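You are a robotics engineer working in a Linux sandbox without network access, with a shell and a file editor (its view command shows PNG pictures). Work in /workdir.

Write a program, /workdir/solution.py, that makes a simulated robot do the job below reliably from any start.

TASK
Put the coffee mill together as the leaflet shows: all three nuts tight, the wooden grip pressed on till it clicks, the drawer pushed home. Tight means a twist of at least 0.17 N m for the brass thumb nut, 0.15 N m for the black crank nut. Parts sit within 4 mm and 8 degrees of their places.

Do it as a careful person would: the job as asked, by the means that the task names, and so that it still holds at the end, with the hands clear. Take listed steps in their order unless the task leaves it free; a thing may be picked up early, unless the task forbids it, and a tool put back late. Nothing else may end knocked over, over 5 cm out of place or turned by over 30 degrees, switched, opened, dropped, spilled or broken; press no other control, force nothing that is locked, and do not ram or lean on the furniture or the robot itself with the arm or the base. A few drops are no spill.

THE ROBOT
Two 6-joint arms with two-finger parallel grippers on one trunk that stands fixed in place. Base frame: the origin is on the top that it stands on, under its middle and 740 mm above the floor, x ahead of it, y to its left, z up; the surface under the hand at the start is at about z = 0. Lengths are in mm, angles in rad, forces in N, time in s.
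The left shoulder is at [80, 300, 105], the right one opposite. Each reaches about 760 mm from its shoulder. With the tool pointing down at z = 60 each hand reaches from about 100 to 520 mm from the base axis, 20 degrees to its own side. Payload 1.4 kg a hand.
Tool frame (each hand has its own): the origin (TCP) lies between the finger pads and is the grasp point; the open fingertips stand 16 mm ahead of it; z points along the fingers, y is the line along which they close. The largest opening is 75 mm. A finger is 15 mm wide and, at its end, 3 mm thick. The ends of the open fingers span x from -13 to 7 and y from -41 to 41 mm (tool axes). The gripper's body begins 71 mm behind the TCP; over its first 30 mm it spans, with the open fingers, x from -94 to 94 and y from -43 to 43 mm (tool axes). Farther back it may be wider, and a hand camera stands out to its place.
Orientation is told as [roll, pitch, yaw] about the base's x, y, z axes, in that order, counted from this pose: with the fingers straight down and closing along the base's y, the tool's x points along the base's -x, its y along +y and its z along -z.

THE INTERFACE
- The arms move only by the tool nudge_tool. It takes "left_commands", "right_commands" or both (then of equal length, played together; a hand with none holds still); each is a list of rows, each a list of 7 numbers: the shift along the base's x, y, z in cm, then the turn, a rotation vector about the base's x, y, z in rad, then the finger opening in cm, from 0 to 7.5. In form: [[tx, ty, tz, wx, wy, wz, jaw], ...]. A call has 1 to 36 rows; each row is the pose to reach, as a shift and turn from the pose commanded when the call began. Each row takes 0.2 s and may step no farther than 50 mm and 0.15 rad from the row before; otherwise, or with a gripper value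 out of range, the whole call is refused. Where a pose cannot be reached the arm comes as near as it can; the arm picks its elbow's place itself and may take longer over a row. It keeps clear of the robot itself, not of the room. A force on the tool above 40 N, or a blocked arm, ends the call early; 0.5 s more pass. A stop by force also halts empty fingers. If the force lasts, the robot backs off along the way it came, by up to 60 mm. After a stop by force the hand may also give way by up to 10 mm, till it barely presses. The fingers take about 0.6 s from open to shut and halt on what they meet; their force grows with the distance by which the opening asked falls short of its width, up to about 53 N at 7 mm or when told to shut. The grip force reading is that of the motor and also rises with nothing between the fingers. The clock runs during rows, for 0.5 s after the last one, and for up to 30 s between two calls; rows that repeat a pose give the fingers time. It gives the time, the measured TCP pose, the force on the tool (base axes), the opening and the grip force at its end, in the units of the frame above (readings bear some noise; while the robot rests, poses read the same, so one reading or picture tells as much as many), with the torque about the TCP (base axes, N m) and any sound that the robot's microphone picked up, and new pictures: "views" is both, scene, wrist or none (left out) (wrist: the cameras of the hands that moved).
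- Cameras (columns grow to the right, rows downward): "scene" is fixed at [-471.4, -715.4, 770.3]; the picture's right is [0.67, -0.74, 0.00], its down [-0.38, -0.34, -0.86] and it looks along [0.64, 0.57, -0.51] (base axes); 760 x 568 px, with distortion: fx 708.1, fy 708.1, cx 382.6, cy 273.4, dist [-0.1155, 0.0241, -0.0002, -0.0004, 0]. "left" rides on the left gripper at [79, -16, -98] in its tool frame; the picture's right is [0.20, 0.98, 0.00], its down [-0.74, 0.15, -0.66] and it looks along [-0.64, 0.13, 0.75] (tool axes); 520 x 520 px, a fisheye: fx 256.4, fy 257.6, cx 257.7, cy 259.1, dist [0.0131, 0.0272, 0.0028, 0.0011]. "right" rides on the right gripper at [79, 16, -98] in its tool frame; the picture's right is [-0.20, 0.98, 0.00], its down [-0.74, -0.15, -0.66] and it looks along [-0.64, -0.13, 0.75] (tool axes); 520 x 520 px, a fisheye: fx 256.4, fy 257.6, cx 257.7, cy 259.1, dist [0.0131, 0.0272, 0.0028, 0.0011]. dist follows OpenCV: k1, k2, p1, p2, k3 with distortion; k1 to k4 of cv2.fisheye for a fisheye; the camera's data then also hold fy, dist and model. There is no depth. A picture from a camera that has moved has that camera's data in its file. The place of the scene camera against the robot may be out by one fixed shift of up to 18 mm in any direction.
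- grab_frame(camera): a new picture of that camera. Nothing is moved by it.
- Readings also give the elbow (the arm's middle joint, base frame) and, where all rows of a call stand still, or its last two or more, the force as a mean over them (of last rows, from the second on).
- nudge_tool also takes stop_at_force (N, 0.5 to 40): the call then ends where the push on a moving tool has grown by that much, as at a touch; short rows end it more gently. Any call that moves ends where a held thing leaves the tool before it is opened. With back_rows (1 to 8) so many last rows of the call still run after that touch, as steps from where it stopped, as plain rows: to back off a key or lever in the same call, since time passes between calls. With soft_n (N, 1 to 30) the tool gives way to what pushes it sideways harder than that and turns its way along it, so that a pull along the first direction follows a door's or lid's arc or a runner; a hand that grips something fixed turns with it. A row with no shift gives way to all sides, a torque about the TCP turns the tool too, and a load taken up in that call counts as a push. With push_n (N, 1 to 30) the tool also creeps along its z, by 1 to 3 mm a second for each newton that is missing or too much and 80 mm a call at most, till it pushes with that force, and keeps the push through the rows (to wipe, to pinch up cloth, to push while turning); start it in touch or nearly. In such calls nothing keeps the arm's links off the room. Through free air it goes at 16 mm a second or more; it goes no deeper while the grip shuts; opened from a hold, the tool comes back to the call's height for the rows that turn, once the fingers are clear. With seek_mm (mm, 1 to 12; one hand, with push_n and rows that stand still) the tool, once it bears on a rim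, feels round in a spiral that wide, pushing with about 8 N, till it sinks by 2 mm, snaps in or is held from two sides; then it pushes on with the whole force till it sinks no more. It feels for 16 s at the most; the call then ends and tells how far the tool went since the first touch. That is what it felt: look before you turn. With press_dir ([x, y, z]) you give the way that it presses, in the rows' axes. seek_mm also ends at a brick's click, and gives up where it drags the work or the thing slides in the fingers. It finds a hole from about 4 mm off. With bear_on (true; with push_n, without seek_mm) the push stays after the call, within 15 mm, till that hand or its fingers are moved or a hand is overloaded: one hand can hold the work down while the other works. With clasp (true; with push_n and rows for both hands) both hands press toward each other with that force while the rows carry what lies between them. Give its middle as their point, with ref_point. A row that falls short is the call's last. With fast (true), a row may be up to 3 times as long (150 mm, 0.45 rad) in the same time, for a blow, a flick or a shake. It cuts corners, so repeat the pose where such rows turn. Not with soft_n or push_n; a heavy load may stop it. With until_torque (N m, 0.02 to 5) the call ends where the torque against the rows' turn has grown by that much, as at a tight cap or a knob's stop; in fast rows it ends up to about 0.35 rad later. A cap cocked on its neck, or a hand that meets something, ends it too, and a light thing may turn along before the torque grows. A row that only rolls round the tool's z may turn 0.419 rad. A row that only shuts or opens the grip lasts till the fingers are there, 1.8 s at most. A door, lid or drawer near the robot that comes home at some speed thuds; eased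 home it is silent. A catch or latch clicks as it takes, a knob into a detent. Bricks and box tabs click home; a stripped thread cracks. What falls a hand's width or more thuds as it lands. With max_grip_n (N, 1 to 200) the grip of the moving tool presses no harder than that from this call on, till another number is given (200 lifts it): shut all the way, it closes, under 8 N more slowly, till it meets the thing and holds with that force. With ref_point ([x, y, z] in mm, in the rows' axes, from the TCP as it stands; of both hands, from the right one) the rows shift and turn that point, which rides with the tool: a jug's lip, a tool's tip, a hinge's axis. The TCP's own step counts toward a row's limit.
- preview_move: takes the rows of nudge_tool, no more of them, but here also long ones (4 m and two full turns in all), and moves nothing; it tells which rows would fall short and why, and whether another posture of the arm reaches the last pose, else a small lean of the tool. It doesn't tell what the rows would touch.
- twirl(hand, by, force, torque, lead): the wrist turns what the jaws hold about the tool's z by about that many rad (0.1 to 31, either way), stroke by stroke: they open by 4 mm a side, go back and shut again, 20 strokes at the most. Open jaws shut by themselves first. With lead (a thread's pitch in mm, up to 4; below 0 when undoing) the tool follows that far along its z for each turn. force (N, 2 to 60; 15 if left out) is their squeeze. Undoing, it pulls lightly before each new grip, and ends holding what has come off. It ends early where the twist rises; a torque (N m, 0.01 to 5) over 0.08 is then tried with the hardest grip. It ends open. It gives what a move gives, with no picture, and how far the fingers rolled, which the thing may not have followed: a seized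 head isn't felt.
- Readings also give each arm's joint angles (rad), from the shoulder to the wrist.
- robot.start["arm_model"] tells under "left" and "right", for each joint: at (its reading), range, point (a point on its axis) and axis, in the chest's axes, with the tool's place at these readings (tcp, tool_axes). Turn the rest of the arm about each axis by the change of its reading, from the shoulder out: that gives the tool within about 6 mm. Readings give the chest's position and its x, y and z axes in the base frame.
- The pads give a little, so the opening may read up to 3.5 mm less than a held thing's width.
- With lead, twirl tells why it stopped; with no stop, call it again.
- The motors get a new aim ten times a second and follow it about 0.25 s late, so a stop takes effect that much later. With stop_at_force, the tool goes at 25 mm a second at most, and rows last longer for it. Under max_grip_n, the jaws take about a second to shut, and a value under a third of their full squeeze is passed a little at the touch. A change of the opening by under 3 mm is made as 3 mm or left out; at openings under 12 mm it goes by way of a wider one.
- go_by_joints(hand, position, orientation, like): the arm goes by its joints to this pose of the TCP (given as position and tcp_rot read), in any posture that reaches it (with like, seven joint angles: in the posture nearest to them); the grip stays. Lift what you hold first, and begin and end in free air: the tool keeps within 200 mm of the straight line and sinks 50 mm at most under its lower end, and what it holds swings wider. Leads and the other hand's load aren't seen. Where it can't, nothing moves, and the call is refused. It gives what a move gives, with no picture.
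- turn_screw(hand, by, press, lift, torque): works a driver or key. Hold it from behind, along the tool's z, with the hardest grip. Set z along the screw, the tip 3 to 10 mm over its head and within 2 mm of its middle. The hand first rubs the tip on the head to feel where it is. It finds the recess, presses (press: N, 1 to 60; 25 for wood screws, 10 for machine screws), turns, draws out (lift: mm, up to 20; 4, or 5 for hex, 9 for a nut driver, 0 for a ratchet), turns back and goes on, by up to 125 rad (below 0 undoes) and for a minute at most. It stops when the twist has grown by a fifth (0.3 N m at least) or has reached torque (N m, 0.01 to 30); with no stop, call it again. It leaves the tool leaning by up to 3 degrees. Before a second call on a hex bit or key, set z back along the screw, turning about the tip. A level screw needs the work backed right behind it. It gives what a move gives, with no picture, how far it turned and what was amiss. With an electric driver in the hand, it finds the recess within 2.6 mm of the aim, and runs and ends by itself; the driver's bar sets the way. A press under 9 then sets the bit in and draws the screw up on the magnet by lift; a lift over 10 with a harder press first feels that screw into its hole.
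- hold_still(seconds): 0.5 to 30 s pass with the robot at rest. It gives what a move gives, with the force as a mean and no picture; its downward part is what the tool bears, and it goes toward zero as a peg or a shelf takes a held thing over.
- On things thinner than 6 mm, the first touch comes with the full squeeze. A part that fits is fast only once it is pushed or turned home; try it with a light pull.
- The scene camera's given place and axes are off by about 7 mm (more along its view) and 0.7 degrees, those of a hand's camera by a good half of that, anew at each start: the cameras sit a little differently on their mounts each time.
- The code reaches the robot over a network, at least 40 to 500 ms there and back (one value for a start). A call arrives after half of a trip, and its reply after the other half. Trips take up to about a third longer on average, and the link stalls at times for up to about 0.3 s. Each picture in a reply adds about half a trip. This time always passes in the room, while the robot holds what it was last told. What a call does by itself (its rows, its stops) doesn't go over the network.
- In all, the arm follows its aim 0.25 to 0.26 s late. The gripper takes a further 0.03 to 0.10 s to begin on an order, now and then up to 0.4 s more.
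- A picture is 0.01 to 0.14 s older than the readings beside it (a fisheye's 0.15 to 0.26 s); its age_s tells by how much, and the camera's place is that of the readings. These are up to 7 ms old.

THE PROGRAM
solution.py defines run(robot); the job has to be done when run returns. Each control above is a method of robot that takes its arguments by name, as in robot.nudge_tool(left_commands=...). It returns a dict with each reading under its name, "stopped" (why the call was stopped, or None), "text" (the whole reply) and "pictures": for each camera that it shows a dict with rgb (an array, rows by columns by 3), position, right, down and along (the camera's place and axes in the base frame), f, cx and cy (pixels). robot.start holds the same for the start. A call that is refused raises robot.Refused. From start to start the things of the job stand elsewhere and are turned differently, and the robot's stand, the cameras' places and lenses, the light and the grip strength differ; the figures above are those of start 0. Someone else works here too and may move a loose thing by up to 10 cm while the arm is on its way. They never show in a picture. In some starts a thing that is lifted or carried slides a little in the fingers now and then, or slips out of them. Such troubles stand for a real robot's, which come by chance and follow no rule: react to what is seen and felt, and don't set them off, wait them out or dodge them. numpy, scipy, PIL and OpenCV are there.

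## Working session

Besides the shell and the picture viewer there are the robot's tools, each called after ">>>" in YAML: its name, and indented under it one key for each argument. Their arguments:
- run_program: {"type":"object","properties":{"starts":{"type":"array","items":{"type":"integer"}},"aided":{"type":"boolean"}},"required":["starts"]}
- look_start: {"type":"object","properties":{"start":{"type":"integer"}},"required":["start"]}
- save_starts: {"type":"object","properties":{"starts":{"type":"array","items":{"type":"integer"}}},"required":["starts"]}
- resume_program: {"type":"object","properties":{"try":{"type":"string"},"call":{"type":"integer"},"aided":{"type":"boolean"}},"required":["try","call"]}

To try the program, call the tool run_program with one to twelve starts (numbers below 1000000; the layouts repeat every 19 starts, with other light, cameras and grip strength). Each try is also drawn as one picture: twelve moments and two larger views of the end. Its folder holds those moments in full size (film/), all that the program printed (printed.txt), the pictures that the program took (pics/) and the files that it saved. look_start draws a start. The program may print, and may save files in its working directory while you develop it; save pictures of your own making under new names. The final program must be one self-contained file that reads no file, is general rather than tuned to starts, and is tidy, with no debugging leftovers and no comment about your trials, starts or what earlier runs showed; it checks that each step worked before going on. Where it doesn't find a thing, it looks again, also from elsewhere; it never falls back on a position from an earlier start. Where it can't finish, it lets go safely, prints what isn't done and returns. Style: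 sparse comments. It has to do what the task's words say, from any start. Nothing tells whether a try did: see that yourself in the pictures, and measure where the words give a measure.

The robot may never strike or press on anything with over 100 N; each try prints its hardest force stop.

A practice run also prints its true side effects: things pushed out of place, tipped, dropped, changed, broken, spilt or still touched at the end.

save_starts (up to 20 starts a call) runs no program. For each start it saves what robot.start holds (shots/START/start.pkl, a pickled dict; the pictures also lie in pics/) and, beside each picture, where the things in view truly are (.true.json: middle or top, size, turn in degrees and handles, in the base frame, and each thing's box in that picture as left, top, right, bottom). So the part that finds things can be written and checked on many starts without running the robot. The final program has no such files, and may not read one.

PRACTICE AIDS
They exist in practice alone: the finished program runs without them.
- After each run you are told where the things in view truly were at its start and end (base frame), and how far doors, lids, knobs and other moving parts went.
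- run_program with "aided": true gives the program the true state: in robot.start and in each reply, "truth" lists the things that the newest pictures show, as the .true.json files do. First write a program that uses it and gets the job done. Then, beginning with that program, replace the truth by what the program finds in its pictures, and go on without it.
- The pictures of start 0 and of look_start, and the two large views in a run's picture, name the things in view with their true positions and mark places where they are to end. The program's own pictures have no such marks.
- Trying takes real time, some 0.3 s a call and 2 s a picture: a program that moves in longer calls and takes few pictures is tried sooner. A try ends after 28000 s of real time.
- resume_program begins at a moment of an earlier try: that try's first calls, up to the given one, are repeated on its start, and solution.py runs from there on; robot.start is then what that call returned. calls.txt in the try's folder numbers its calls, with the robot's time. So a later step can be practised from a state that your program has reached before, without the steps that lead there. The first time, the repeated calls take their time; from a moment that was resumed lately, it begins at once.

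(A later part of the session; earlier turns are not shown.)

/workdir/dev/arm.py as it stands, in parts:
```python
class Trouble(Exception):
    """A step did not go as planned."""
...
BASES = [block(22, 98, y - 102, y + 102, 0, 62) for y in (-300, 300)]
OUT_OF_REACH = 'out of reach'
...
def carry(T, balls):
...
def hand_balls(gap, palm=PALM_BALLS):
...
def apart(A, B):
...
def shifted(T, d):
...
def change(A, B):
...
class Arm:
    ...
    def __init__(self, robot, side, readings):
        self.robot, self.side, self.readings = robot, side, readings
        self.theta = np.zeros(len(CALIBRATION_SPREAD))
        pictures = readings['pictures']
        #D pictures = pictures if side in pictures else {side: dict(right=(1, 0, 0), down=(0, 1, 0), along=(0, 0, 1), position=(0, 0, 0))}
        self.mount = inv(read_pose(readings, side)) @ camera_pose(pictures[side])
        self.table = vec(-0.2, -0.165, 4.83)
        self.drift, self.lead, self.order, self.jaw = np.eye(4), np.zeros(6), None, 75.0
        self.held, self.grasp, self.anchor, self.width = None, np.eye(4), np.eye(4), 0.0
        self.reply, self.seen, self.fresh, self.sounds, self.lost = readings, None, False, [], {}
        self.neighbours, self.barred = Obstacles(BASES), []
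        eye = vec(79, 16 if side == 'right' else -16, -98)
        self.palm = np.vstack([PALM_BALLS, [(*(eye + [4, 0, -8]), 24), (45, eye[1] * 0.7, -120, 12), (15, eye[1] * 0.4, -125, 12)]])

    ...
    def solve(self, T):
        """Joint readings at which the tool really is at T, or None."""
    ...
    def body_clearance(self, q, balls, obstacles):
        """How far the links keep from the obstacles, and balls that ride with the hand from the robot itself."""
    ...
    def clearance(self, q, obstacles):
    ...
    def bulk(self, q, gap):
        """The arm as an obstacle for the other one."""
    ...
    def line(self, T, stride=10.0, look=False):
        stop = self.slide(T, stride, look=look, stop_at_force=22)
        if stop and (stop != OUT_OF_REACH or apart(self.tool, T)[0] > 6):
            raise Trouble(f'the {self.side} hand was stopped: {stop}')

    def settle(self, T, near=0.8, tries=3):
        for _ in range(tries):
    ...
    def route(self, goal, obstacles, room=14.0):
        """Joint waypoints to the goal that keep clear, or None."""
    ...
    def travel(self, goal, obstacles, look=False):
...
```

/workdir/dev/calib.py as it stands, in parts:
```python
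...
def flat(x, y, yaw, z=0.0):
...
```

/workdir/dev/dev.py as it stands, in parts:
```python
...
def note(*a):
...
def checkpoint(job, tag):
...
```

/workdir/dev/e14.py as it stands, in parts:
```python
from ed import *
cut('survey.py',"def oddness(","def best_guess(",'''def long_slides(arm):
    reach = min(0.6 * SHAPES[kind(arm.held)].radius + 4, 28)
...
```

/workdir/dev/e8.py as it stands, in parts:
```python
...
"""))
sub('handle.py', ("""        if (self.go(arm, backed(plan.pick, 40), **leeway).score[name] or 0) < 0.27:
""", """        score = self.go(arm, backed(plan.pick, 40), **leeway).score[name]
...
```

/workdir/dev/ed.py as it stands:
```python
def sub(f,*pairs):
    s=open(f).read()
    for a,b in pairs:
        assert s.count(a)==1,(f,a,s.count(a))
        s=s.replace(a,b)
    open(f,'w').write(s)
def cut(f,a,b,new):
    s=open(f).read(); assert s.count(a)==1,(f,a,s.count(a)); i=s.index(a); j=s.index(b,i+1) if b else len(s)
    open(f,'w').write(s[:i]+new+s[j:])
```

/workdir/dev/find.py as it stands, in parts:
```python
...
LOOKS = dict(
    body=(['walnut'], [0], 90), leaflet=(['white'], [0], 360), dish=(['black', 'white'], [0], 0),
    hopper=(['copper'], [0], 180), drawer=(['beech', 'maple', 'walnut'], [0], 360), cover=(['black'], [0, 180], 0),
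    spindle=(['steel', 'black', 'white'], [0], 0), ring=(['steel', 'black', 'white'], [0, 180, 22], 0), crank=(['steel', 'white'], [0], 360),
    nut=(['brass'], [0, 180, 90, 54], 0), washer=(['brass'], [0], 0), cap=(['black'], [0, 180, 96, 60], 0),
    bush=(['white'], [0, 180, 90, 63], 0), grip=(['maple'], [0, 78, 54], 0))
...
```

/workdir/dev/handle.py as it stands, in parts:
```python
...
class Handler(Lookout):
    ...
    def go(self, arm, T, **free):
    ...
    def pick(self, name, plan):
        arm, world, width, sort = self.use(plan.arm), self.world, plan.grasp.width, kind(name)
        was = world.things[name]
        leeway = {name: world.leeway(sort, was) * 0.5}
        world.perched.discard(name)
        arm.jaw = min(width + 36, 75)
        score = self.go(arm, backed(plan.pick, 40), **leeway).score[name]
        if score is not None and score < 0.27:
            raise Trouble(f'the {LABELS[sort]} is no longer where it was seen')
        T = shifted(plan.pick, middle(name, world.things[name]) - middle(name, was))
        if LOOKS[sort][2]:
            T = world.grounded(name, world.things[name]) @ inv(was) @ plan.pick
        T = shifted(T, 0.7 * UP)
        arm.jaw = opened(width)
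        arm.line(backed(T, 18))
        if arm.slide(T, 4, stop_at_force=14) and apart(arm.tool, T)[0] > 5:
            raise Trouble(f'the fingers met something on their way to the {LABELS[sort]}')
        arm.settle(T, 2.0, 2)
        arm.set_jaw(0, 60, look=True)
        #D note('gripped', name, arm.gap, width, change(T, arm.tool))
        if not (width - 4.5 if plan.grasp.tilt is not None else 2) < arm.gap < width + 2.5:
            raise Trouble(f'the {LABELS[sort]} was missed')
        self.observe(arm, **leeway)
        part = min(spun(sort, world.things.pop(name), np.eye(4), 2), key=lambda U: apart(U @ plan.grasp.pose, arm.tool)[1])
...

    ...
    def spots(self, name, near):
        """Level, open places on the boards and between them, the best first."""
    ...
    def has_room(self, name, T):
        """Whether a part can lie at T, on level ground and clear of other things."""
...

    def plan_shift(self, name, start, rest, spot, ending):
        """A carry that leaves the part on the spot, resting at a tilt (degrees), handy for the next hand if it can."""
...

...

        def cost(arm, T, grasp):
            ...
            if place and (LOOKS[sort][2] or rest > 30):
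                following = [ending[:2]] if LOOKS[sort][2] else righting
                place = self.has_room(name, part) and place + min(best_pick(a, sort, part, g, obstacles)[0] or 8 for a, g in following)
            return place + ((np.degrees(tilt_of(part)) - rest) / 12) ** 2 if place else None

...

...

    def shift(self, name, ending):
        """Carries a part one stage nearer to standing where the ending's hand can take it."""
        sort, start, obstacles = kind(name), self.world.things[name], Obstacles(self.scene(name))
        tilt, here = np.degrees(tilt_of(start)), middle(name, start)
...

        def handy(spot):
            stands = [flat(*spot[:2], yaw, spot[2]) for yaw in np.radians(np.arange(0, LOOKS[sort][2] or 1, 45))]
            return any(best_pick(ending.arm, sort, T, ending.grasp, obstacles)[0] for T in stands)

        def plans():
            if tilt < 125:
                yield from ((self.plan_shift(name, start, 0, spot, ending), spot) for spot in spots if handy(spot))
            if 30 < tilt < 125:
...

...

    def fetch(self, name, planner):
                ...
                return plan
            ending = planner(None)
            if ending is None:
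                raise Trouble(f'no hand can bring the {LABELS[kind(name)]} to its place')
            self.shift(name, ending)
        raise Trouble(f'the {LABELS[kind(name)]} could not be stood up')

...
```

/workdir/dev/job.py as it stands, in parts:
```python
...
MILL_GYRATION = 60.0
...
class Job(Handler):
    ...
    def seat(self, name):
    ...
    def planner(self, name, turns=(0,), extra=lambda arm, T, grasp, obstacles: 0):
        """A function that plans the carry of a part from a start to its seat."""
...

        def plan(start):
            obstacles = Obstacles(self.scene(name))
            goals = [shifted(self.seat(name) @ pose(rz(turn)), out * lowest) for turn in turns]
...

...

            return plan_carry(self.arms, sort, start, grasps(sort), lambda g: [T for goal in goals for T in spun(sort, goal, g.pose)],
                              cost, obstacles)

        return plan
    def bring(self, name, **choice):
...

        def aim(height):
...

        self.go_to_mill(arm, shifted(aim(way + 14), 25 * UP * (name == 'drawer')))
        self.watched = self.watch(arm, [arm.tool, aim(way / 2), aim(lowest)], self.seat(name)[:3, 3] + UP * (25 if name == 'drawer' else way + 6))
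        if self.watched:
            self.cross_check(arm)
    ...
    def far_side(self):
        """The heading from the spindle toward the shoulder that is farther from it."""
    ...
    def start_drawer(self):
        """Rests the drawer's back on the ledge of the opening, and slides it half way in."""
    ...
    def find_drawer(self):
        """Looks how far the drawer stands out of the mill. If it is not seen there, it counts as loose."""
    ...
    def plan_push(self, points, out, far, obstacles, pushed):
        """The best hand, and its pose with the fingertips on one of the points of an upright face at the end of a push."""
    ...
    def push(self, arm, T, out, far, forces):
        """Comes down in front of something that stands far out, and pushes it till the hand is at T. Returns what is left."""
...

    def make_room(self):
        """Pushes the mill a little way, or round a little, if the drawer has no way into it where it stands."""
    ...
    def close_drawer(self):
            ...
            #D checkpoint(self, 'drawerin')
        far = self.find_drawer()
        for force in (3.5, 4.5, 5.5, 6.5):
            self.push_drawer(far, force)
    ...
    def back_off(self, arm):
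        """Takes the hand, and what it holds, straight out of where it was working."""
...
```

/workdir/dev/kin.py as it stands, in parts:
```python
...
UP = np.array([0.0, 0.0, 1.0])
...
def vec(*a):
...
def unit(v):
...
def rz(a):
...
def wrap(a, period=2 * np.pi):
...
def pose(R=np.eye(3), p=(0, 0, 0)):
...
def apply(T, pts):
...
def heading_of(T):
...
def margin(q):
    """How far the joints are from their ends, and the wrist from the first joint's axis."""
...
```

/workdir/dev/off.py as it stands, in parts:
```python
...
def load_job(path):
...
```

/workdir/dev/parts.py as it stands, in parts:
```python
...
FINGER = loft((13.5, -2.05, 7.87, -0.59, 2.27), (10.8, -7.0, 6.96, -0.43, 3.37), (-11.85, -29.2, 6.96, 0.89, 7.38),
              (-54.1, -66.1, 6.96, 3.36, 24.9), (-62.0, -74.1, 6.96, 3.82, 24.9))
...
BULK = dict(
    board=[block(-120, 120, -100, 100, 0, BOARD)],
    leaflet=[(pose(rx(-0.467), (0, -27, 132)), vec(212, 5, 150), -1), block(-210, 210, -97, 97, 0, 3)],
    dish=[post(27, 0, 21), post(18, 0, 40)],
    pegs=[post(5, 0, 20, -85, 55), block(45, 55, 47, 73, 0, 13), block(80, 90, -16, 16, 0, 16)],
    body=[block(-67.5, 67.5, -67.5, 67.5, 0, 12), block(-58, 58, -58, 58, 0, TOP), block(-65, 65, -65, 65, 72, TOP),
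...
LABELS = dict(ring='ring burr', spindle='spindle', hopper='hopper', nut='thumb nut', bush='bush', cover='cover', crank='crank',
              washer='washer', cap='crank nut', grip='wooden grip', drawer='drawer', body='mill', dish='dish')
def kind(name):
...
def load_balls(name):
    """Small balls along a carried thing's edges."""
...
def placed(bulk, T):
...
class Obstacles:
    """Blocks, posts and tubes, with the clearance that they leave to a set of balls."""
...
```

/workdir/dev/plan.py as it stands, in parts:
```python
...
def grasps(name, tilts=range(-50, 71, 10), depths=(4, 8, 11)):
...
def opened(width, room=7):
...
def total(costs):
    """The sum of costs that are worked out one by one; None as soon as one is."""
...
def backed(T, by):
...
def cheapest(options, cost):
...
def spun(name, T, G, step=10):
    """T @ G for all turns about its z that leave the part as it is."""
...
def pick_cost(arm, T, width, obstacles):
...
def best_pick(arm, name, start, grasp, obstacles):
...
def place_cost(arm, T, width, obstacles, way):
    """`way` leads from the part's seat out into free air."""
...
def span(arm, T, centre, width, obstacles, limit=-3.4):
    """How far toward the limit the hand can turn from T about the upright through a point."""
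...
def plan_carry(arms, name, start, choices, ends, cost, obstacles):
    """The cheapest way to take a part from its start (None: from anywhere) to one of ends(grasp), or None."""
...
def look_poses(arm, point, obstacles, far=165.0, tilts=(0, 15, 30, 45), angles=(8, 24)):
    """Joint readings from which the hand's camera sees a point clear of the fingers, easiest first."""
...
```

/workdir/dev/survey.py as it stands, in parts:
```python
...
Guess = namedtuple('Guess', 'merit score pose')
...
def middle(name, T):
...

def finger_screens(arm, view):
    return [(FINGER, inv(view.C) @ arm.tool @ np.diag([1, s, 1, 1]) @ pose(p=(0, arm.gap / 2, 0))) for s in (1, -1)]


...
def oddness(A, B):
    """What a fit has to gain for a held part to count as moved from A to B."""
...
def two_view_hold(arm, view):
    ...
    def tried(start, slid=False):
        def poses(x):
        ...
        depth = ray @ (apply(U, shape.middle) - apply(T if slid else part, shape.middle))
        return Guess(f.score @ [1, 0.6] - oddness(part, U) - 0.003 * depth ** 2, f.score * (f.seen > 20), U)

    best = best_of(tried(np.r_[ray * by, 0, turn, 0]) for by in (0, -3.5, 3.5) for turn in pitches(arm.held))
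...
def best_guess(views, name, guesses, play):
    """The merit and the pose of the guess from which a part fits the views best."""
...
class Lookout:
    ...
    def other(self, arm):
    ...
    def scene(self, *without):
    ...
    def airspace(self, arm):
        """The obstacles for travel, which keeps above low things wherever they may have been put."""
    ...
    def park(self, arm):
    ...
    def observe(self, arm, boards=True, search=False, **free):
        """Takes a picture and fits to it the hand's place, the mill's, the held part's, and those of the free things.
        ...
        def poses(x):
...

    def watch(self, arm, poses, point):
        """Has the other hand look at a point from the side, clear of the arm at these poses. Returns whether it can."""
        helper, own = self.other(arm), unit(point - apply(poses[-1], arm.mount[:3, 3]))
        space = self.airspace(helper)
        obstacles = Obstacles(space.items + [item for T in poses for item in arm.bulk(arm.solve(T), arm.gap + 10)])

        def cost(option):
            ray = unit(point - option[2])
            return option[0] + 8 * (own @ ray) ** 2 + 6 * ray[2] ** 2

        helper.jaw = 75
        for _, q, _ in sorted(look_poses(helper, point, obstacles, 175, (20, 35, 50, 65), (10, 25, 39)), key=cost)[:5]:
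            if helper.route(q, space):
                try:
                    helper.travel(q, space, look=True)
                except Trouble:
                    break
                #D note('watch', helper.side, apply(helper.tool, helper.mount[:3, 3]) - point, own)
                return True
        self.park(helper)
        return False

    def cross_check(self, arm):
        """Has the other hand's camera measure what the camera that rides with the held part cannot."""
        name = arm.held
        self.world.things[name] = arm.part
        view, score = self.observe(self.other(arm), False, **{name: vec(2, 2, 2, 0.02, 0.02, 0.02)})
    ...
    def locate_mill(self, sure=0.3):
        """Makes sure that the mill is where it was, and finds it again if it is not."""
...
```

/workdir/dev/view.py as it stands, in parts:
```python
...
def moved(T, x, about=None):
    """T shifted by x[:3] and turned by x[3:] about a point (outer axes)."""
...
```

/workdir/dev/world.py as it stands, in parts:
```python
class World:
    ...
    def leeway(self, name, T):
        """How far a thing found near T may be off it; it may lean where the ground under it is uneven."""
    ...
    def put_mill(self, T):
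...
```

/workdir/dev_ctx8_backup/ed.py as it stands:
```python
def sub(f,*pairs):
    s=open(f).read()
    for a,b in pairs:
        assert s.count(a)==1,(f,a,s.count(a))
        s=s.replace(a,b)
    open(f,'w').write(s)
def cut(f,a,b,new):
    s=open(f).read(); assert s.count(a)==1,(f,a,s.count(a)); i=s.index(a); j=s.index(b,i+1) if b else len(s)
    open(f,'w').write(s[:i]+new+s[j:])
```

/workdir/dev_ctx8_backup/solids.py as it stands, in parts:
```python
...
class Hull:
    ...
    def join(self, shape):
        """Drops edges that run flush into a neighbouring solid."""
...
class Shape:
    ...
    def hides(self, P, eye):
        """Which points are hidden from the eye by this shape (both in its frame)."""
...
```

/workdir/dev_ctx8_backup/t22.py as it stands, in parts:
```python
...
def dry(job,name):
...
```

```bash
cd /workdir/dev; for r in 85 88; do ./lg 042_start$r 170 | grep -A60 "===== 13" | grep -v "at \[\|back \[\|checkpoint\|guesses" | head -40; done; cat t38.py
```

```text
[614] ===== 13 drawer
[616] locate drawer [(0.60 7.40 0) (0.60 7.40 0) (0.60 7.30 0) (0.46 4.40 0)]
[616] shift drawer 0.50 -> left [180. -79.95 8. ] -10 3.91 10.17 10 0
[620] gripped drawer 11.20 9.60 [ 0.27 0.36 -1.37][-0.1 -0.5 0.2]
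[620] in hand [-0.87 0.28 -1.34][-0.4 -0.5 0. ] 0.77
[625] put down drawer [-0.12 0.52 0.27][ 0.2 -0.2 -0.1] 0.39
[631] locate drawer [(0.50 5.30 0) (0.50 5.20 0) (0.49 4.80 0) (0.36 2.40 0)]
[631] plan drawer right 8.59 30.32 30 [-0. 11.54 36.13]
[633] TROUBLE the right hand was stopped: stop3: the force on the tool changed by as much as was asked; the commanded pose now lies on the row's line, as far along as the
[638] locate drawer [(0.49 4.20 1) (0.48 3.80 1) (0.48 3.80 1) (0.48 3.80 1)]
[638] plan drawer right 8.50 31.36 30 [-0. 11.54 36.13]
[640] TROUBLE the right hand was stopped: stop3: the force on the tool changed by as much as was asked; the commanded pose now lies on the row's line, as far along as the
[645] locate drawer [(0.50 5.40 0) (0.49 5.10 0) (0.49 4.60 1) (0.47 3.70 1)]
[645] plan drawer right 8.51 30.35 30 [-0. 11.54 36.13]
[647] TROUBLE the right hand was stopped: stop3: the force on the tool changed by as much as was asked; the commanded pose now lies on the row's line, as far along as the
[652] locate drawer [(0.50 4.60 1) (0.50 4.30 1) (0.50 4.30 1) (0.50 4.30 1)]
[652] TROUBLE no hand can bring the drawer to its place
[654] make room 12 -42 [ 8.05 -0.23 0. ][ 0. 0. -5.4]
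[654] push right 34.38 -0.28 12
[657] at mill 0.48
[659] pushed 6 [-5.06 -0.31 -4.85][-0.1 2. 0.3] [-12.30 1.90 1.80] None
[660] pushed 8 [-2.87 0. -4.05][-0. 1.8 0.2] [-12.60 0.90 -0.70] None
[661] pushed 10 [-1.17 0.52 -3.26][0. 1.5 0.3] [-10.80 -0.30 -2.60] None
[663] TROUBLE there is no free way for the right arm
[668] make room 12 42 [ 8.04 -0.52 0. ][0. 0. 5.4]
[668] push right 22.92 -0.38 12
[670] at mill 0.61
[672] pushed 6 [-8.32 -1.1 -1.17][-0. 0.8 -0.6] [0 -3.70 0.10] stop9: the force on the tool changed by as much as was asked; the commanded pose now lies on the row's line
[673] pushed 8 [-3.87 -3.71 -0.79][-0.1 0.5 -1. ] [-1.20 0.20 -0.70] stop3: the force on the tool changed by as much as was asked; the commanded pose now lies on the row'
[674] pushed 10 [ 5.85 -7.3 1.75][-1.3 -1. -1.6] [-13.70 -4.30 0.70] None
[680] locate drawer [(0.52 6.10 0) (0.52 5.30 0) (0.32 1.70 0) (0.24 0.70 0)]
[680] plan drawer right 4.29 29.99 30 [-0. 11.54 36.13]
[682] TROUBLE the right hand was stopped: stop3: the force on the tool changed by as much as was asked; the commanded pose now lies on the row's line, as far along as the
[563] ===== 13 drawer
[563] make room 12 42 [ 8.01 -0.87 0. ][0. 0. 5.4]
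[563] push right 50.86 -0.56 12
[564] at mill 0.52
[566] pushed 6 [-6.77 1.24 -4.23][0.7 2.2 0.6] [-12.50 -2.80 2.70] None
[567] pushed 8 [-6.01 1.72 -4.83][0.7 2.2 0.4] [-14.80 -6.60 1.70] None
[568] pushed 10 [-4.54 1.11 -3.78][0.9 2. 0.1] [-13.60 5.20 -1.50] None
[569] pushed 12 [-1.56 -0.22 -3.07][ 0.4 1.1 -0.2] [-12.30 -0.40 -0.10] None
[574] make room 12 42 [ 8.03 -0.6 0. ][0. 0. 5.4]
[574] push right 50.86 -0.68 12
[577] at mill 0.52
[579] pushed 6 [-6.5 0.54 -3.75][0.3 1.7 1. ] [-12.80 -5.60 2] None
[580] pushed 8 [-5.67 0.1 -4.18][-0. 1.8 0.9] [-15.50 -5.50 0.30] None
[581] pushed 10 [-3.56 0.11 -3.78][-0.3 1.6 0.9] [-14.80 -5.60 0.30] None
[582] pushed 12 [-3.45 -0.28 -3.55][-0.4 1.6 0.8] [-14.60 0.50 1.90] None
[583] pushed 14 [3.36 4.05 1.63][ 1.3 -0.1 -0.2] [-12.70 1.50 -0.60] None
[589] locate drawer [(0.61 7 0) (0.61 7 0) (0.61 6.90 0) (0.47 4.50 0)]
[589] TROUBLE no hand can bring the drawer to its place
[593] locate drawer [(0.63 8.50 0) (0.63 7.60 0) (0.63 7.60 0) (0.47 4.70 0)]
[593] TROUBLE no hand can bring the drawer to its place
[596] locate drawer [(0.62 8.20 1) (0.62 7.40 0) (0.62 7.40 0) (0.46 4.70 0)]
[596] TROUBLE no hand can bring the drawer to its place
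[599] locate drawer [(0.63 8.50 0) (0.63 7.80 0) (0.63 7.80 0) (0.47 4.70 0)]
[599] TROUBLE no hand can bring the drawer to its place
[602] locate drawer [(0.63 8.50 0) (0.63 7.70 0) (0.63 7.70 0) (0.46 4.70 0)]
[602] TROUBLE no hand can bring the drawer to its place
[605] locate drawer [(0.61 7.90 1) (0.61 7.10 0) (0.61 7.10 0) (0.46 4 0)]
[605] Traceback (most recent call last):
 File "solution.py", line 2725, in run
 ~~~~^^^^^^^
 File "solution.py", line 2658, in run
 trouble = job.attempt(*step)
 File "solution.py", line 2638, in attempt
 return steps[0](*steps[1:]) and None
 ~~~~~~~~^^^^^^^^^^^^
 File "solution.py", line 2589, in close_drawer
 self.start_drawer()
 ~~~~~~~~~~~~~~~~~^^
 File "solution.py", line 2468, in start_drawer
 arm, aim = self.bring('drawer')
from off import *
job=load_job(sorted(glob.glob(sys.argv[1]+'/state_*step13.pkl'))[0]); w=job.world; mill=w.things['body']; print(mill[:3,3],np.degrees(heading_of(mill)),[b[0][:3,3] for b in w.bases],[T[:3,3] for T in w.boards])
print([(g.tilt,int(g.width),int(g.pose[1,3])) for g in grasps('drawer')][:0])
for dx,dy,a in [(0,0,0),(10,0,0),(20,0,0),(0,-10,0),(0,-20,0),(0,0,6),(0,0,12),(0,0,-6),(10,0,6),(20,0,12)]:
    w.put_mill(moved(mill,vec(dx,dy,0,0,0,np.radians(a)))); t=time.time(); way=job.has_way('drawer',job.axes('drawer')[:,2]*105); p=job.planner('drawer')(None)
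    print((dx,dy,a),way,p and (p.arm.side,round(p.cost,1),p.grasp.tilt,p.grasp.width),'%.0fs'%(time.time()-t),end=' | ')
```

```bash
cd /workdir/dev; cat > e15.py <<'E'
from ed import *
cut('survey.py',"    def watch(self","    def cross_check(",'''    def watch(self, arm, poses, point):
        """Has the other hand look at a point from the side, clear of the arm at these poses. Returns whether it can."""
        helper, own, joints = self.other(arm), unit(point - apply(poses[-1], arm.mount[:3, 3])), map(arm.solve, poses)
        space = self.airspace(helper)
        obstacles = Obstacles(space.items + [item for q in joints if q is not None for item in arm.bulk(q, arm.gap + 10)])
        corners = apply(poses[-1] @ inv(arm.grasp), load_balls(kind(arm.held))[:, :3])
        fingers = [inv(T) for T in finger_poses(poses[-1], arm.gap)]

        def cost(option):
            ray = unit(point - option[2])
            hidden = np.any([FINGER.hides(apply(T, corners), apply(T, option[2])) for T in fingers], 0).mean()
            return option[0] + 8 * (own @ ray) ** 2 + 6 * ray[2] ** 2 + 5 * hidden ** 2

        helper.jaw = 75
        for _, q, _ in sorted(look_poses(helper, point, obstacles, 175, (20, 35, 50, 65), (10, 25, 39)), key=cost)[:5]:
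            if helper.route(q, space):
                try:
                    helper.travel(q, space, look=True)
                except Trouble:
                    break
                #D note('watch', helper.side, apply(helper.tool, helper.mount[:3, 3]) - point, own)
                return True
        self.park(helper)
        return False

''')
sub('survey.py',
('''def finger_screens(arm, view):
    return [(FINGER, inv(view.C) @ arm.tool @ np.diag([1, s, 1, 1]) @ pose(p=(0, arm.gap / 2, 0))) for s in (1, -1)]
''','''def finger_poses(tool, gap):
    return [tool @ np.diag([1, side, 1, 1]) @ pose(p=(0, gap / 2, 0)) for side in (1, -1)]


def finger_screens(arm, view):
    return [(FINGER, inv(view.C) @ T) for T in finger_poses(arm.tool, arm.gap)]
'''),
("        return Guess(f.score @ [1, 0.6] - oddness(part, U) - 0.003 * depth ** 2, f.score * (f.seen > 20), U)\n",
 "        merit = (f.score - 0.25) @ [min(f.seen[0] / 60, 1), 0.6] - oddness(part, U) - 0.003 * depth ** 2\n        return Guess(merit, f.score * (f.seen > 20), U)\n"))
sub('job.py',
("""        self.watched = self.watch(arm, [arm.tool, aim(way / 2), aim(lowest)], self.seat(name)[:3, 3] + UP * (25 if name == 'drawer' else way + 6))
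""","""        point = self.seat(name)[:3, 3] + UP * (25 if name == 'drawer' else way + 6)
        self.watched = name != 'washer' and self.watch(arm, [arm.tool, aim(way / 2), aim(lowest)], point)
"""))
cut('job.py',"    def make_room(self","        far = self.find_drawer()\n        for force",'''    def drawer_has_room(self, T, slack):
        """Whether the drawer could be brought to the mill if that stood at T, or a little off it."""
        world, mill = self.world, self.world.things['body']

        def works(way):
            world.put_mill(T @ pose(p=slack * vec(*way, 0)))
            found = self.planner('drawer')(None)
            world.put_mill(mill)
            return found

        return all(map(works, ((0, -1), (1, 0), (-1, 0), (0, 0))))

    def make_room(self):
        """Pushes the mill a little way, or round a little, so that the drawer has a way into it. Returns whether it did."""
        world, mill = self.world, self.world.things['body']
        fixed, obstacles = Obstacles(world.fixed()[1:]), Obstacles(self.scene('body'))
        for far, slack in ((14, 4), (21, 4), (29, 4), (38, 4), (12, 0), (20, 0), (28, 0), (38, 0)):
            for face in (mill @ pose(rz(k * np.pi / 2)) for k in range(4)):
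                for aside in (0, -42, 42)[int(face[:3, 1] @ mill[:3, 1] > 0.5):]:
                    share = far / (MILL_GYRATION ** 2 + aside ** 2)
                    step = np.r_[face[:3, 1] * share * MILL_GYRATION ** 2, 0, 0, share * aside]
                    T = moved(mill, step)
                    goal, (off, angle) = T @ inv(mill) @ face, apart(T, world.home)
                    if off > 40 or angle > 0.4 or fixed.clearance(carry(T, load_balls('body'))) < 2:
                        continue
                    best = self.drawer_has_room(moved(mill, 0.85 * step), slack) and self.plan_push(
                        [apply(goal, (aside, -57.2, 32))], -goal[:3, 1], far, obstacles, placed(BULK['body'], T))
                    if best:
                        #D note('make room', far, aside, step)
                        left = self.push(*best, -goal[:3, 1], far, range(6, 22, 2))
                        world.put_mill(moved(mill, step * (1 - left / far)))
                        self.back_off(best[0])
                        self.locate_mill(0.45)
                        return True
        return False

    def close_drawer(self):
        if 'drawer' not in self.world.fitted:
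            for slack in (2.5, 2, 1):
                if self.drawer_has_room(self.world.things['body'], slack) or not self.make_room():
                    break
            self.start_drawer()
            #D checkpoint(self, 'drawerin')
''')
sub('handle.py',
("""        leeway = {name: world.leeway(sort, was) * 0.5}
""","""        leeway = {name: np.minimum(world.leeway(sort, was) / 2, [3, 3, 2, 0.04, 0.04, 0.1])}
"""),
("""        score = self.go(arm, backed(plan.pick, 40), **leeway).score[name]
        if score is not None and score < 0.27:
""","""        view, score = self.go(arm, backed(plan.pick, 40), **leeway)
        if score[name] is not None and score[name] < 0.35:
            guesses = [shifted(was, rz(2.4 * k)[:, 0] * 3.5 * k ** 0.5) for k in range(16)]
            world.things[name] = best_guess([view], sort, guesses, leeway[name])[1]
            view, score = self.observe(arm, **leeway)
        if score[name] is not None and score[name] < 0.27:
"""))
sub('arm.py',
("        self.neighbours, self.barred = Obstacles(BASES), []","        self.neighbours, self.bumps, self.barred = Obstacles(BASES), [], []"),
("""        if stop and (stop != OUT_OF_REACH or apart(self.tool, T)[0] > 6):
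""","""        if stop and (stop != OUT_OF_REACH or apart(self.tool, T)[0] > 6):
            self.barred += [q for q in self.bumps if np.abs(self.q - q).max() < 0.1]
            self.bumps.append(self.q)
"""))
E
python e15.py; ./lg 042_start81 170 | grep -A40 "===== 8" | grep -v "at \[\|checkpoint\|guesses\|in hand\|put down" | head -40; cat t22.py
```

```text
[358] ===== 8 crank
[360] locate crank [(0.44 3.30 2) (0.44 3.20 2) (0.43 3.20 2) (0.41 2.90 0)]
[360] shift crank 2.69 -> right [180. -38.29 0. ] None 9.09 25.78 25.78 2.69
[365] gripped crank 10.90 31.18 [-0.61 1.13 -0.22][0.1 0.1 0.3]
[373] locate crank [(0.58 4.80 0) (0.58 4.80 0) (0.32 1.40 4) (0.04 -1.70 5)]
[373] shift crank 0.87 -> right [165. -98.29 0. ] None 6.98 0 0 0.87
[379] gripped crank 11.10 23.36 [ 0.69 -0.62 -0.42][-0.1 -0.1 -0. ]
[386] locate crank [(0.61 5.30 0) (0.61 5 0) (0.32 1.20 2) (0.04 -1.60 9)]
[386] shift crank 0.64 -> right [180. -38.29 0. ] None 6.19 0 0 0.64
[390] gripped crank 10.90 20.18 [-0.15 0.13 -1.02][ 0.1 -0. -0.4]
[396] locate crank [(0.62 5.40 0) (0.57 4.90 4) (0.34 1.90 8) (0.03 -1.70 10)]
[396] shift crank 0.88 -> right [180. -38.29 0. ] None 6.17 0 0 0.88
[400] gripped crank 10.90 20.16 [-0.86 0.24 -0.49][-0.2 0.3 0.1]
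[407] locate crank [(0.60 5.10 0) (0.60 4.90 0) (0.33 1.30 3) (0.03 -1.70 3)]
[407] shift crank 0.93 -> right [165. -98.29 0. ] None 6.25 0 0 0.93
[412] gripped crank 11.20 20.42 [-0.3 1.45 -0.38][ 0.2 -0.3 -0.1]
[420] locate crank [(0.59 5.10 1) (0.59 5.10 0) (0.31 1.30 7) (0.07 -1.30 4)]
[420] shift crank 1.01 -> right [180. -38.29 0. ] None 6.17 0 0 1.01
[424] gripped crank 11.10 20.15 [-0.76 0.41 -1.14][-0.1 0.4 -0. ]
[431] locate crank [(0.60 5 1) (0.60 4.90 1) (0.29 1 4) (0.03 -1.70 5)]
[431] shift crank 1.04 -> right [165. -98.29 0. ] None 6.20 0 0 1.04
[435] gripped crank 11.20 20.24 [-0.4 0.98 -2.18][-0. 0.1 0.1]
[442] locate crank [(0.60 5.10 0) (0.60 5 0) (0.30 1.20 6) (0.09 -1.20 6)]
[442] shift crank 0.80 -> right [180. -38.29 0. ] None 6.16 0 0 0.80
[446] gripped crank 10.90 20.10 [ 0.34 -0.14 -1.45][ 0. -0. -0.3]
"""dry run of planning: for each layout and part, plans fetch (with simulated shifts)"""
from t14 import *
class Done(Exception): pass
def dry(job,name):
    log=[]
    def locate(n): return job.world.things[n]
    def pick(n,plan): job.last=plan; return plan.arm
    def put_down(arm,T,spot):
        p=job.last; part=T@inv(p.grasp.pose); t=np.degrees(tilt_of(part)); rest=min(LOOKS[kind(name)][1][:3],key=lambda r:abs(r-t))
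        if not LOOKS[kind(name)][2]: part=pose(tidy(name,part)[:3,:3]@ry(np.radians(rest-t)),part[:3,3])
        else: part=pose(rz(heading_of(part)),part[:3,3])
        job.world.things[name]=part; log.append('%s>%d(%d)@%s'%(arm.side[0],rest,t,spot[:2].astype(int)))
    def go(*a,**k): raise Done
    job.locate,job.pick,job.put_down,job.go_to_mill=locate,pick,put_down,go; job.find_crank=lambda:0
    t=time.time()
    try:
        {'crank':job.put_on_crank,'nut':lambda:job.start_nut(name),'cap':lambda:job.start_nut(name)}.get(kind(name),lambda:job.bring(name))()
    except Done: p=job.last; log.append('%s %.1f tilt %d/%d'%(p.arm.side[0],p.cost,np.degrees(np.arccos(-p.pick[2,2])),np.degrees(np.arccos(-p.place[2,2]))))
    except Trouble as e: log.append('FAIL '+str(e))
    return ' '.join(log)+' %.0fs'%(time.time()-t)
if __name__=='__main__':
  names=[a for a in sys.argv[1:] if not a.isdigit()] or ORDER
  for L in map(int,filter(str.isdigit,sys.argv[1:])):
    for name in names:
        job=mill_world(L,ORDER[:ORDER.index(name)])
        if name=='drawer':
            job.push=lambda arm,T,out,far,*a:print('  mill pushed',arm.side,-out*far,np.degrees(np.arccos(-T[2,2]))) or 0; job.locate_mill=lambda *a:0; job.planner('drawer')(None) or job.make_room(); del job.push
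        if name in job.world.things: print(L,name,dry(job,name),flush=True)
        if name=='drawer':
            job.use=lambda arm:arm
            try: job.push_drawer(50,1)
            except Trouble as e: print(L,'FAIL',e)
            except Done: pass
```

```bash
cd /workdir/dev; ./lg 042_start81 170 447 480 | grep -v "checkpoint\|guesses\|in hand\|put down" | head -20; cat > t42.py <<'E'
from off import *
job=load_job(sorted(glob.glob('../runs/042_start81/state_*step8.pkl'))[0]); w=job.world
print('mill',w.things['body'][:3,3],np.degrees(heading_of(w.things['body'])),'crank',w.things['crank'][:3,3],np.degrees(heading_of(w.things['crank'])),'far',np.degrees(job.far_side()),[T[:3,3] for T in w.boards])
centre,quarter=job.seat('crank')[:3,3],1.75
def swing(arm,T,grasp,obstacles):
    if span(arm,shifted(T,3*UP),centre,grasp.width,obstacles,-quarter)==quarter: return 3*wrap(heading_of(T@inv(grasp.pose))-quarter-job.far_side())**2
pl=job.planner('crank',turns=np.arange(24)*np.pi/12,extra=swing)
e=pl(None); print('ending',e.arm.side,e.cost,e.grasp.tilt,e.grasp.pose[:3,:3].round(1),np.degrees(heading_of(e.place@inv(e.grasp.pose))))
obs=Obstacles(job.scene('crank'))
for g in grasps('crank'):
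    row=[]
    for arm in job.arms:
        p=best_pick(arm,'crank',w.things['crank'],g,obs)[0]
        c=cheapest([job.seat('crank')@pose(rz(t))@g.pose for t in np.arange(24)*np.pi/12],lambda T:(lambda pc:pc and total([pc,swing(arm,T,g,obs)]))(place_cost(arm,T,g.width,obs,UP*36)))[0]
        row.append('%s pick %s place %s'%(arm.side[0],p and round(p,1),c and round(c,1)))
    if 'None place None r' not in ' '.join(row) or 1: print(g.tilt,np.degrees(np.arctan2(*(-g.pose[:2,0])[::-1])).round(),g.pose[2,3].round(),row)
E
./py t42.py | awk '!/pick None place None.*pick None place None/' | head -70
```

```text
[454] locate crank [(0.61 5 0) (0.61 4.90 0) (0.34 1.40 3) (0.03 -1.60 3)]
[454] shift crank 0.49 -> right [165. -98.29 0. ] None 6.19 0 0 0.49
[460] gripped crank 11.20 20.21 [ 1.14 -0.75 -0.26][-0.1 -0.1 -0.1]
[467] locate crank [(0.61 5.10 0) (0.60 4.90 0) (0.32 1.40 7) (0.02 -1.70 8)]
[467] shift crank 0.75 -> right [180. -38.29 0. ] None 6.15 0 0 0.75
[471] gripped crank 0 20.04 [ 0.35 0.31 -0.27][-0. -0.3 0.1]
[471] TROUBLE the crank was missed
[477] locate crank [(0.68 6.50 4) (0.68 6.40 4) (0.30 1.30 6) (0.05 -1.40 8)]
[477] plan crank left 25.24 44.17 40 [ 4.27 -0. 16.86]
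mill [331.03 114.1    0.  ] -23.77947501499126 crank [ 395.38 -128.83    9.62] 36.754946933139664 far -108.80763230911549 [array([ 335.85, -113.29,    0.  ]), array([336.18, 352.48,   0.  ])]
ending left 2.516474334159053 30 [[-0.9  0.   0.5]
 [ 0.   1.   0. ]
 [-0.5  0.  -0.9]] 6.220524985008749
0 -0.0 16.0 ['r pick 2.1 place None', 'l pick None place None']
0 -0.0 18.0 ['r pick 2.0 place None', 'l pick None place None']
10 -0.0 18.0 ['r pick 0.8 place None', 'l pick None place None']
20 -0.0 18.0 ['r pick 0.8 place None', 'l pick None place 2.5']
20 180.0 18.0 ['r pick None place None', 'l pick None place 27.3']
0 -0.0 19.0 ['r pick 2.0 place None', 'l pick None place None']
0 -0.0 21.0 ['r pick 2.1 place None', 'l pick None place None']
10 -0.0 19.0 ['r pick 0.7 place None', 'l pick None place None']
10 -0.0 21.0 ['r pick 0.6 place None', 'l pick None place None']
30 -0.0 17.0 ['r pick 0.9 place None', 'l pick None place 1.4']
30 180.0 17.0 ['r pick None place None', 'l pick None place 22.8']
20 -0.0 18.0 ['r pick 0.7 place None', 'l pick None place 2.5']
20 180.0 18.0 ['r pick None place None', 'l pick None place 27.2']
20 -0.0 20.0 ['r pick 0.6 place None', 'l pick None place 2.5']
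20 180.0 20.0 ['r pick None place None', 'l pick None place 27.3']
40 -0.0 17.0 ['r pick 0.9 place 11.2', 'l pick None place 1.3']
40 180.0 17.0 ['r pick None place 6.3', 'l pick None place 22.2']
30 -0.0 18.0 ['r pick 0.7 place None', 'l pick None place 1.3']
30 180.0 18.0 ['r pick None place None', 'l pick None place 22.8']
30 -0.0 20.0 ['r pick 0.6 place None', 'l pick None place 1.3']
30 180.0 20.0 ['r pick None place None', 'l pick None place 22.8']
40 -0.0 18.0 ['r pick 0.7 place 11.1', 'l pick None place 1.2']
40 180.0 18.0 ['r pick None place 6.2', 'l pick None place 22.2']
40 -0.0 20.0 ['r pick 0.6 place None', 'l pick None place 1.1']
40 180.0 20.0 ['r pick None place None', 'l pick None place 22.1']
50 -0.0 14.0 ['r pick None place 11.3', 'l pick None place 1.5']
50 180.0 14.0 ['r pick None place 4.9', 'l pick None place 22.3']
50 -0.0 16.0 ['r pick None place 11.1', 'l pick None place 1.3']
50 180.0 16.0 ['r pick None place 4.7', 'l pick None place 22.1']
50 -0.0 17.0 ['r pick None place 11.1', 'l pick None place 1.3']
50 180.0 17.0 ['r pick None place 4.7', 'l pick None place 22.1']
50 -0.0 19.0 ['r pick None place 11.0', 'l pick None place 1.2']
50 180.0 19.0 ['r pick None place 4.6', 'l pick None place 22.0']
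60 -0.0 14.0 ['r pick None place 11.2', 'l pick None place 1.5']
60 180.0 14.0 ['r pick None place 4.8', 'l pick None place 22.3']
60 -0.0 16.0 ['r pick None place 11.1', 'l pick None place 1.3']
60 180.0 16.0 ['r pick None place 4.7', 'l pick None place 22.1']
70 -0.0 12.0 ['r pick None place 11.2', 'l pick None place 1.5']
70 180.0 12.0 ['r pick None place 4.9', 'l pick None place 22.5']
60 -0.0 15.0 ['r pick None place 11.1', 'l pick None place 1.4']
60 180.0 15.0 ['r pick None place 4.7', 'l pick None place 22.2']
60 -0.0 17.0 ['r pick None place 11.0', 'l pick None place 1.3']
60 180.0 17.0 ['r pick None place 4.6', 'l pick None place 22.1']
70 -0.0 13.0 ['r pick None place 11.2', 'l pick None place 1.5']
70 180.0 13.0 ['r pick None place 4.9', 'l pick None place 22.5']
70 -0.0 15.0 ['r pick None place 11.1', 'l pick None place 1.4']
70 180.0 15.0 ['r pick None place 4.8', 'l pick None place 22.3']
70 -0.0 14.0 ['r pick None place 11.1', 'l pick None place 1.4']
70 180.0 14.0 ['r pick None place 4.8', 'l pick None place 22.4']
70 -0.0 16.0 ['r pick None place 11.0', 'l pick None place 1.3']
70 180.0 16.0 ['r pick None place 4.7', 'l pick None place 22.3']
```

```bash
cd /workdir/dev; cat > t42.py <<'E'
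from off import *
job=load_job(sorted(glob.glob('../runs/042_start81/state_*step8.pkl'))[0]); w=job.world
centre,quarter=job.seat('crank')[:3,3],1.75
def swing(arm,T,grasp,obstacles):
    if span(arm,shifted(T,3*UP),centre,grasp.width,obstacles,-quarter)==quarter: return 3*wrap(heading_of(T@inv(grasp.pose))-quarter-job.far_side())**2
pl=job.planner('crank',turns=np.arange(24)*np.pi/12,extra=swing)
t=time.time(); e=pl(None); print(time.time()-t)
obs=Obstacles(job.scene('crank')); start=w.things['crank']; here=middle('crank',start)
print({n:middle(n,T).round() for n,T in w.things.items() if n not in w.fitted})
for spot in job.spots('crank',here):
    stands=[flat(*spot[:2],yaw,spot[2]) for yaw in np.radians(np.arange(0,360,45))]
    t=time.time(); p=job.plan_shift('crank',start,0,spot,e)
    print(spot,[int(bool(best_pick(e.arm,'crank',T,e.grasp,obs)[0])) for T in stands],p and (p.arm.side,round(p.cost,1)),'%.1fs'%(time.time()-t))
E
./py t42.py
```

```text
3.8450043201446533
{'body': array([331., 114.,  48.]), 'leaflet': array([618., 101., 134.]), 'drawer': array([224., 435.,  30.]), 'dish': array([ 351., -308.,   20.]), 'crank': array([ 430., -103.,   20.]), 'washer': array([ 333., -199.,   18.]), 'cap': array([ 257., -206.,   20.]), 'grip': array([ 348., -144.,   22.])}
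[165.   -83.29   0.  ] [0, 0, 0, 0, 0, 0, 0, 0] ('right', np.float64(6.7)) 0.7s
[180.   -23.29   0.  ] [0, 0, 0, 0, 0, 0, 0, 0] ('right', np.float64(10.3)) 1.1s
[300.   -53.29   8.  ] [0, 0, 0, 0, 0, 0, 0, 0] ('right', np.float64(4.6)) 1.6s
[150.    36.71   0.  ] [0, 0, 0, 0, 0, 0, 0, 0] ('right', np.float64(10.3)) 0.8s
[150.   111.71   0.  ] [0, 0, 0, 0, 0, 0, 0, 0] ('right', np.float64(5.6)) 0.8s
[195.   216.71   0.  ] [0, 0, 0, 0, 0, 0, 0, 0] ('right', np.float64(6.2)) 0.5s
[ 165.   -143.29    0.  ] [0, 0, 0, 0, 0, 0, 0, 0] ('right', np.float64(8.1)) 0.6s
[375.   291.71   8.  ] [0, 0, 0, 0, 0, 0, 0, 0] None 0.2s
[375.   411.71   8.  ] [0, 0, 0, 0, 0, 0, 0, 0] None 0.1s
[165.   276.71   0.  ] [0, 0, 0, 0, 0, 0, 0, 0] ('right', np.float64(11.3)) 0.3s
[195.   156.71   0.  ] [0, 0, 0, 0, 0, 0, 0, 0] ('right', np.float64(5.1)) 0.8s
[375.   351.71   8.  ] [0, 0, 0, 0, 0, 0, 0, 0] None 0.1s
[165.   336.71   0.  ] [0, 0, 0, 0, 0, 0, 0, 0] None 0.2s
[ 165.   -203.29    0.  ] [0, 0, 0, 0, 0, 0, 0, 0] ('right', np.float64(15.2)) 0.3s
```

```bash
cd /workdir/dev; cat > t43.py <<'E'
exec(open('t42.py').read().split('for spot in')[0])
print(e.arm.side,e.grasp)
for spot in (vec(375,351,8),vec(195,216,0),vec(195,156,0)):
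  for yaw in (0,-45,-90):
    T=flat(*spot[:2],np.radians(yaw),spot[2])@e.grasp.pose; arm=e.arm
    q=arm.solve(T); balls=hand_balls(opened(20),arm.palm)
    print(spot,yaw,margin(q),obs.clearance(carry(T,balls)),q is not None and arm.body_clearance(q,balls,obs),pick_cost(arm,T,20,obs))
E
./py t43.py
```

```text
3.345790147781372
{'body': array([331., 114.,  48.]), 'leaflet': array([618., 101., 134.]), 'drawer': array([224., 435.,  30.]), 'dish': array([ 351., -308.,   20.]), 'crank': array([ 430., -103.,   20.]), 'washer': array([ 333., -199.,   18.]), 'cap': array([ 257., -206.,   20.]), 'grip': array([ 348., -144.,   22.])}
left Grasp(pose=array([[-0.87,  0.  ,  0.5 , -3.48],
       [ 0.  ,  1.  ,  0.  ,  0.  ],
       [-0.5 ,  0.  , -0.87, 17.23],
       [ 0.  ,  0.  ,  0.  ,  1.  ]]), width=20, cost=1.0914256198347108, tilt=30)
[375. 351.   8.] 0 0.7167968819633619 0.3930399561580371 25.0 None
[375. 351.   8.] -45 0.7951064025037222 -3.3400157894172473 25.0 None
[375. 351.   8.] -90 0.1318564755594478 0.3930399561580371 25.0 None
[195. 216.   0.] 0 0.2110512880034741 -25.15799590788488 -15.383068436774522 None
[195. 216.   0.] -45 0.1869697402780676 -23.317785876307475 -35.25682585656643 None
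[195. 216.   0.] -90 0.277442491049146 0.39303995615803533 17.534631343723703 None
[195. 156.   0.] 0 0.3660248367108857 0.39303995615803533 25.0 None
[195. 156.   0.] -45 0.298396160958033 -23.460191859762325 -16.226680590922257 None
[195. 156.   0.] -90 0.3624005922021272 0.39303995615803533 25.0 None
```

```bash
cd /workdir/dev; cat > e16.py <<'E'
from ed import *
sub('job.py',
("        def plan(start):\n","        def plan(start, arms=self.arms, choices=grasps(sort)):\n"),
("""            return plan_carry(self.arms, sort, start, grasps(sort), lambda g: [T for goal in goals for T in spun(sort, goal, g.pose)],
                              cost, obstacles)
""","""            return plan_carry(arms, sort, start, choices, lambda g: [T for goal in goals for T in spun(sort, goal, g.pose)], cost, obstacles)
"""))
sub('handle.py',
("    def plan_shift(self, name, start, rest, spot, ending):","    def plan_shift(self, name, start, rest, spot, endings):"),
("""                following = [ending[:2]] if LOOKS[sort][2] else righting
                place = self.has_room(name, part) and place + min(best_pick(a, sort, part, g, obstacles)[0] or 8 for a, g in following)
""","""                picks = (best_pick(a, sort, part, g, obstacles)[0] for a, g, *_ in (endings if LOOKS[sort][2] else righting))
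                place = self.has_room(name, part) and place + min(islice(filter(None, picks), 3), default=8)
"""),
("""    def shift(self, name, ending):
        \"\"\"Carries a part one stage nearer to standing where the ending's hand can take it.\"\"\"
""","""    def shift(self, name, endings):
        \"\"\"Carries a part one stage nearer to standing where it can be taken for one of the endings.\"\"\"
"""),
("            return any(best_pick(ending.arm, sort, T, ending.grasp, obstacles)[0] for T in stands)","            return any(best_pick(arm, sort, T, grasp, obstacles)[0] for arm, grasp, *_ in endings for T in stands)"),
("""            ending = planner(None)
            if ending is None:
                raise Trouble(f'no hand can bring the {LABELS[kind(name)]} to its place')
            self.shift(name, ending)
""","""            endings = filter(None, (planner(None, [arm], [grasp]) for arm in self.arms for grasp in grasps(kind(name))))
            endings = sorted(endings, key=lambda plan: plan.cost)
            if not endings:
                raise Trouble(f'no hand can bring the {LABELS[kind(name)]} to its place')
            self.shift(name, [plan for plan in endings[:10] if plan.cost < endings[0].cost + 4])
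"""))
s=open('handle.py').read().replace("spot, ending), spot)","spot, endings), spot)"); open('handle.py','w').write(s)
E
python e16.py; head -12 kin.py; grep -n "ending" handle.py
```

```text
import numpy as np
import cv2
from collections import namedtuple
from functools import lru_cache
from numpy.linalg import inv
from scipy.optimize import least_squares
from scipy.spatial import ConvexHull
from scipy.spatial.transform import Rotation

UP = np.array([0.0, 0.0, 1.0])
DOWN = np.diag([-1.0, 1.0, -1.0])
WRIST_TO_TCP = np.array([44.0, 0.0, 166.3])
92:    def plan_shift(self, name, start, rest, spot, endings):
106:                picks = (best_pick(a, sort, part, g, obstacles)[0] for a, g, *_ in (endings if LOOKS[sort][2] else righting))
124:    def shift(self, name, endings):
125:        """Carries a part one stage nearer to standing where it can be taken for one of the endings."""
133:            return any(best_pick(arm, sort, T, grasp, obstacles)[0] for arm, grasp, *_ in endings for T in stands)
137:                yield from ((self.plan_shift(name, start, 0, spot, endings), spot) for spot in spots if handy(spot))
139:                yield from ((self.plan_shift(name, start, 0, spot, endings), spot) for spot in spots + open_ground[:4] if not handy(spot))
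141:                found = [(self.plan_shift(name, start, rest, spot, endings), spot) for spot in open_ground[:5]]
159:            endings = filter(None, (planner(None, [arm], [grasp]) for arm in self.arms for grasp in grasps(kind(name))))
160:            endings = sorted(endings, key=lambda plan: plan.cost)
161:            if not endings:
163:            self.shift(name, [plan for plan in endings[:10] if plan.cost < endings[0].cost + 4])
```

```bash
cd /workdir/dev; python - <<'E'
from ed import *
sub('handle.py',("min(islice(filter(None, picks), 3), default=8)","min([*filter(None, picks), 8])"),("endings[:10]","endings[:8]"))
E
cat > t44.py <<'E'
"""dry planning from a checkpoint: t44 RUN step name"""
from t22 import *
job=load_job(sorted(glob.glob(f'../runs/{sys.argv[1]}/state_*step{sys.argv[2]}.pkl'))[0]); name=sys.argv[3]
if len(sys.argv)>4: job.world.put_mill(shifted(job.world.things['body'],vec(*map(float,sys.argv[4:6]),0)))
if name=='drawer':
    job.push=lambda arm,T,out,far,*a:print('  mill pushed',arm.side,-out*far,np.degrees(np.arccos(-T[2,2]))) or 0; job.locate_mill=job.back_off=lambda *a:0; t=time.time()
    for slack in (2.5,2,1):
        if job.drawer_has_room(job.world.things['body'],slack) or not job.make_room(): break
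    print(change(job.world.home,job.world.things['body']),time.time()-t)
print(dry(job,name))
E
./py t44.py 042_start81 8 crank;./py t44.py 042_start81 8 crank 0 3; ./py t44.py 042_start81 8 crank 4 6; ./py t44.py 042_start85 13 drawer;  ./py t44.py 042_start88 13 drawer
```

```text
r 13.5 tilt 34/40 1s
r>0(0)@[165 -83] l 4.5 tilt 29/29 13s
r>0(0)@[180 -38] l 5.6 tilt 29/29 13s
  mill pushed left [ -0.37 -14.     0.  ] 34.37746770784939
[  2.15 -15.07   0.     0.     0.     0.  ] 6.459634304046631
l>0(0)@[270 415] l 3.1 tilt 10/10 3s
  mill pushed right [14.    0.01  0.  ] 50.8574838165129
[10.74 -1.61  0.    0.    0.    0.1 ] 2.5724618434906006
l 7.1 tilt 29/29 0s
```

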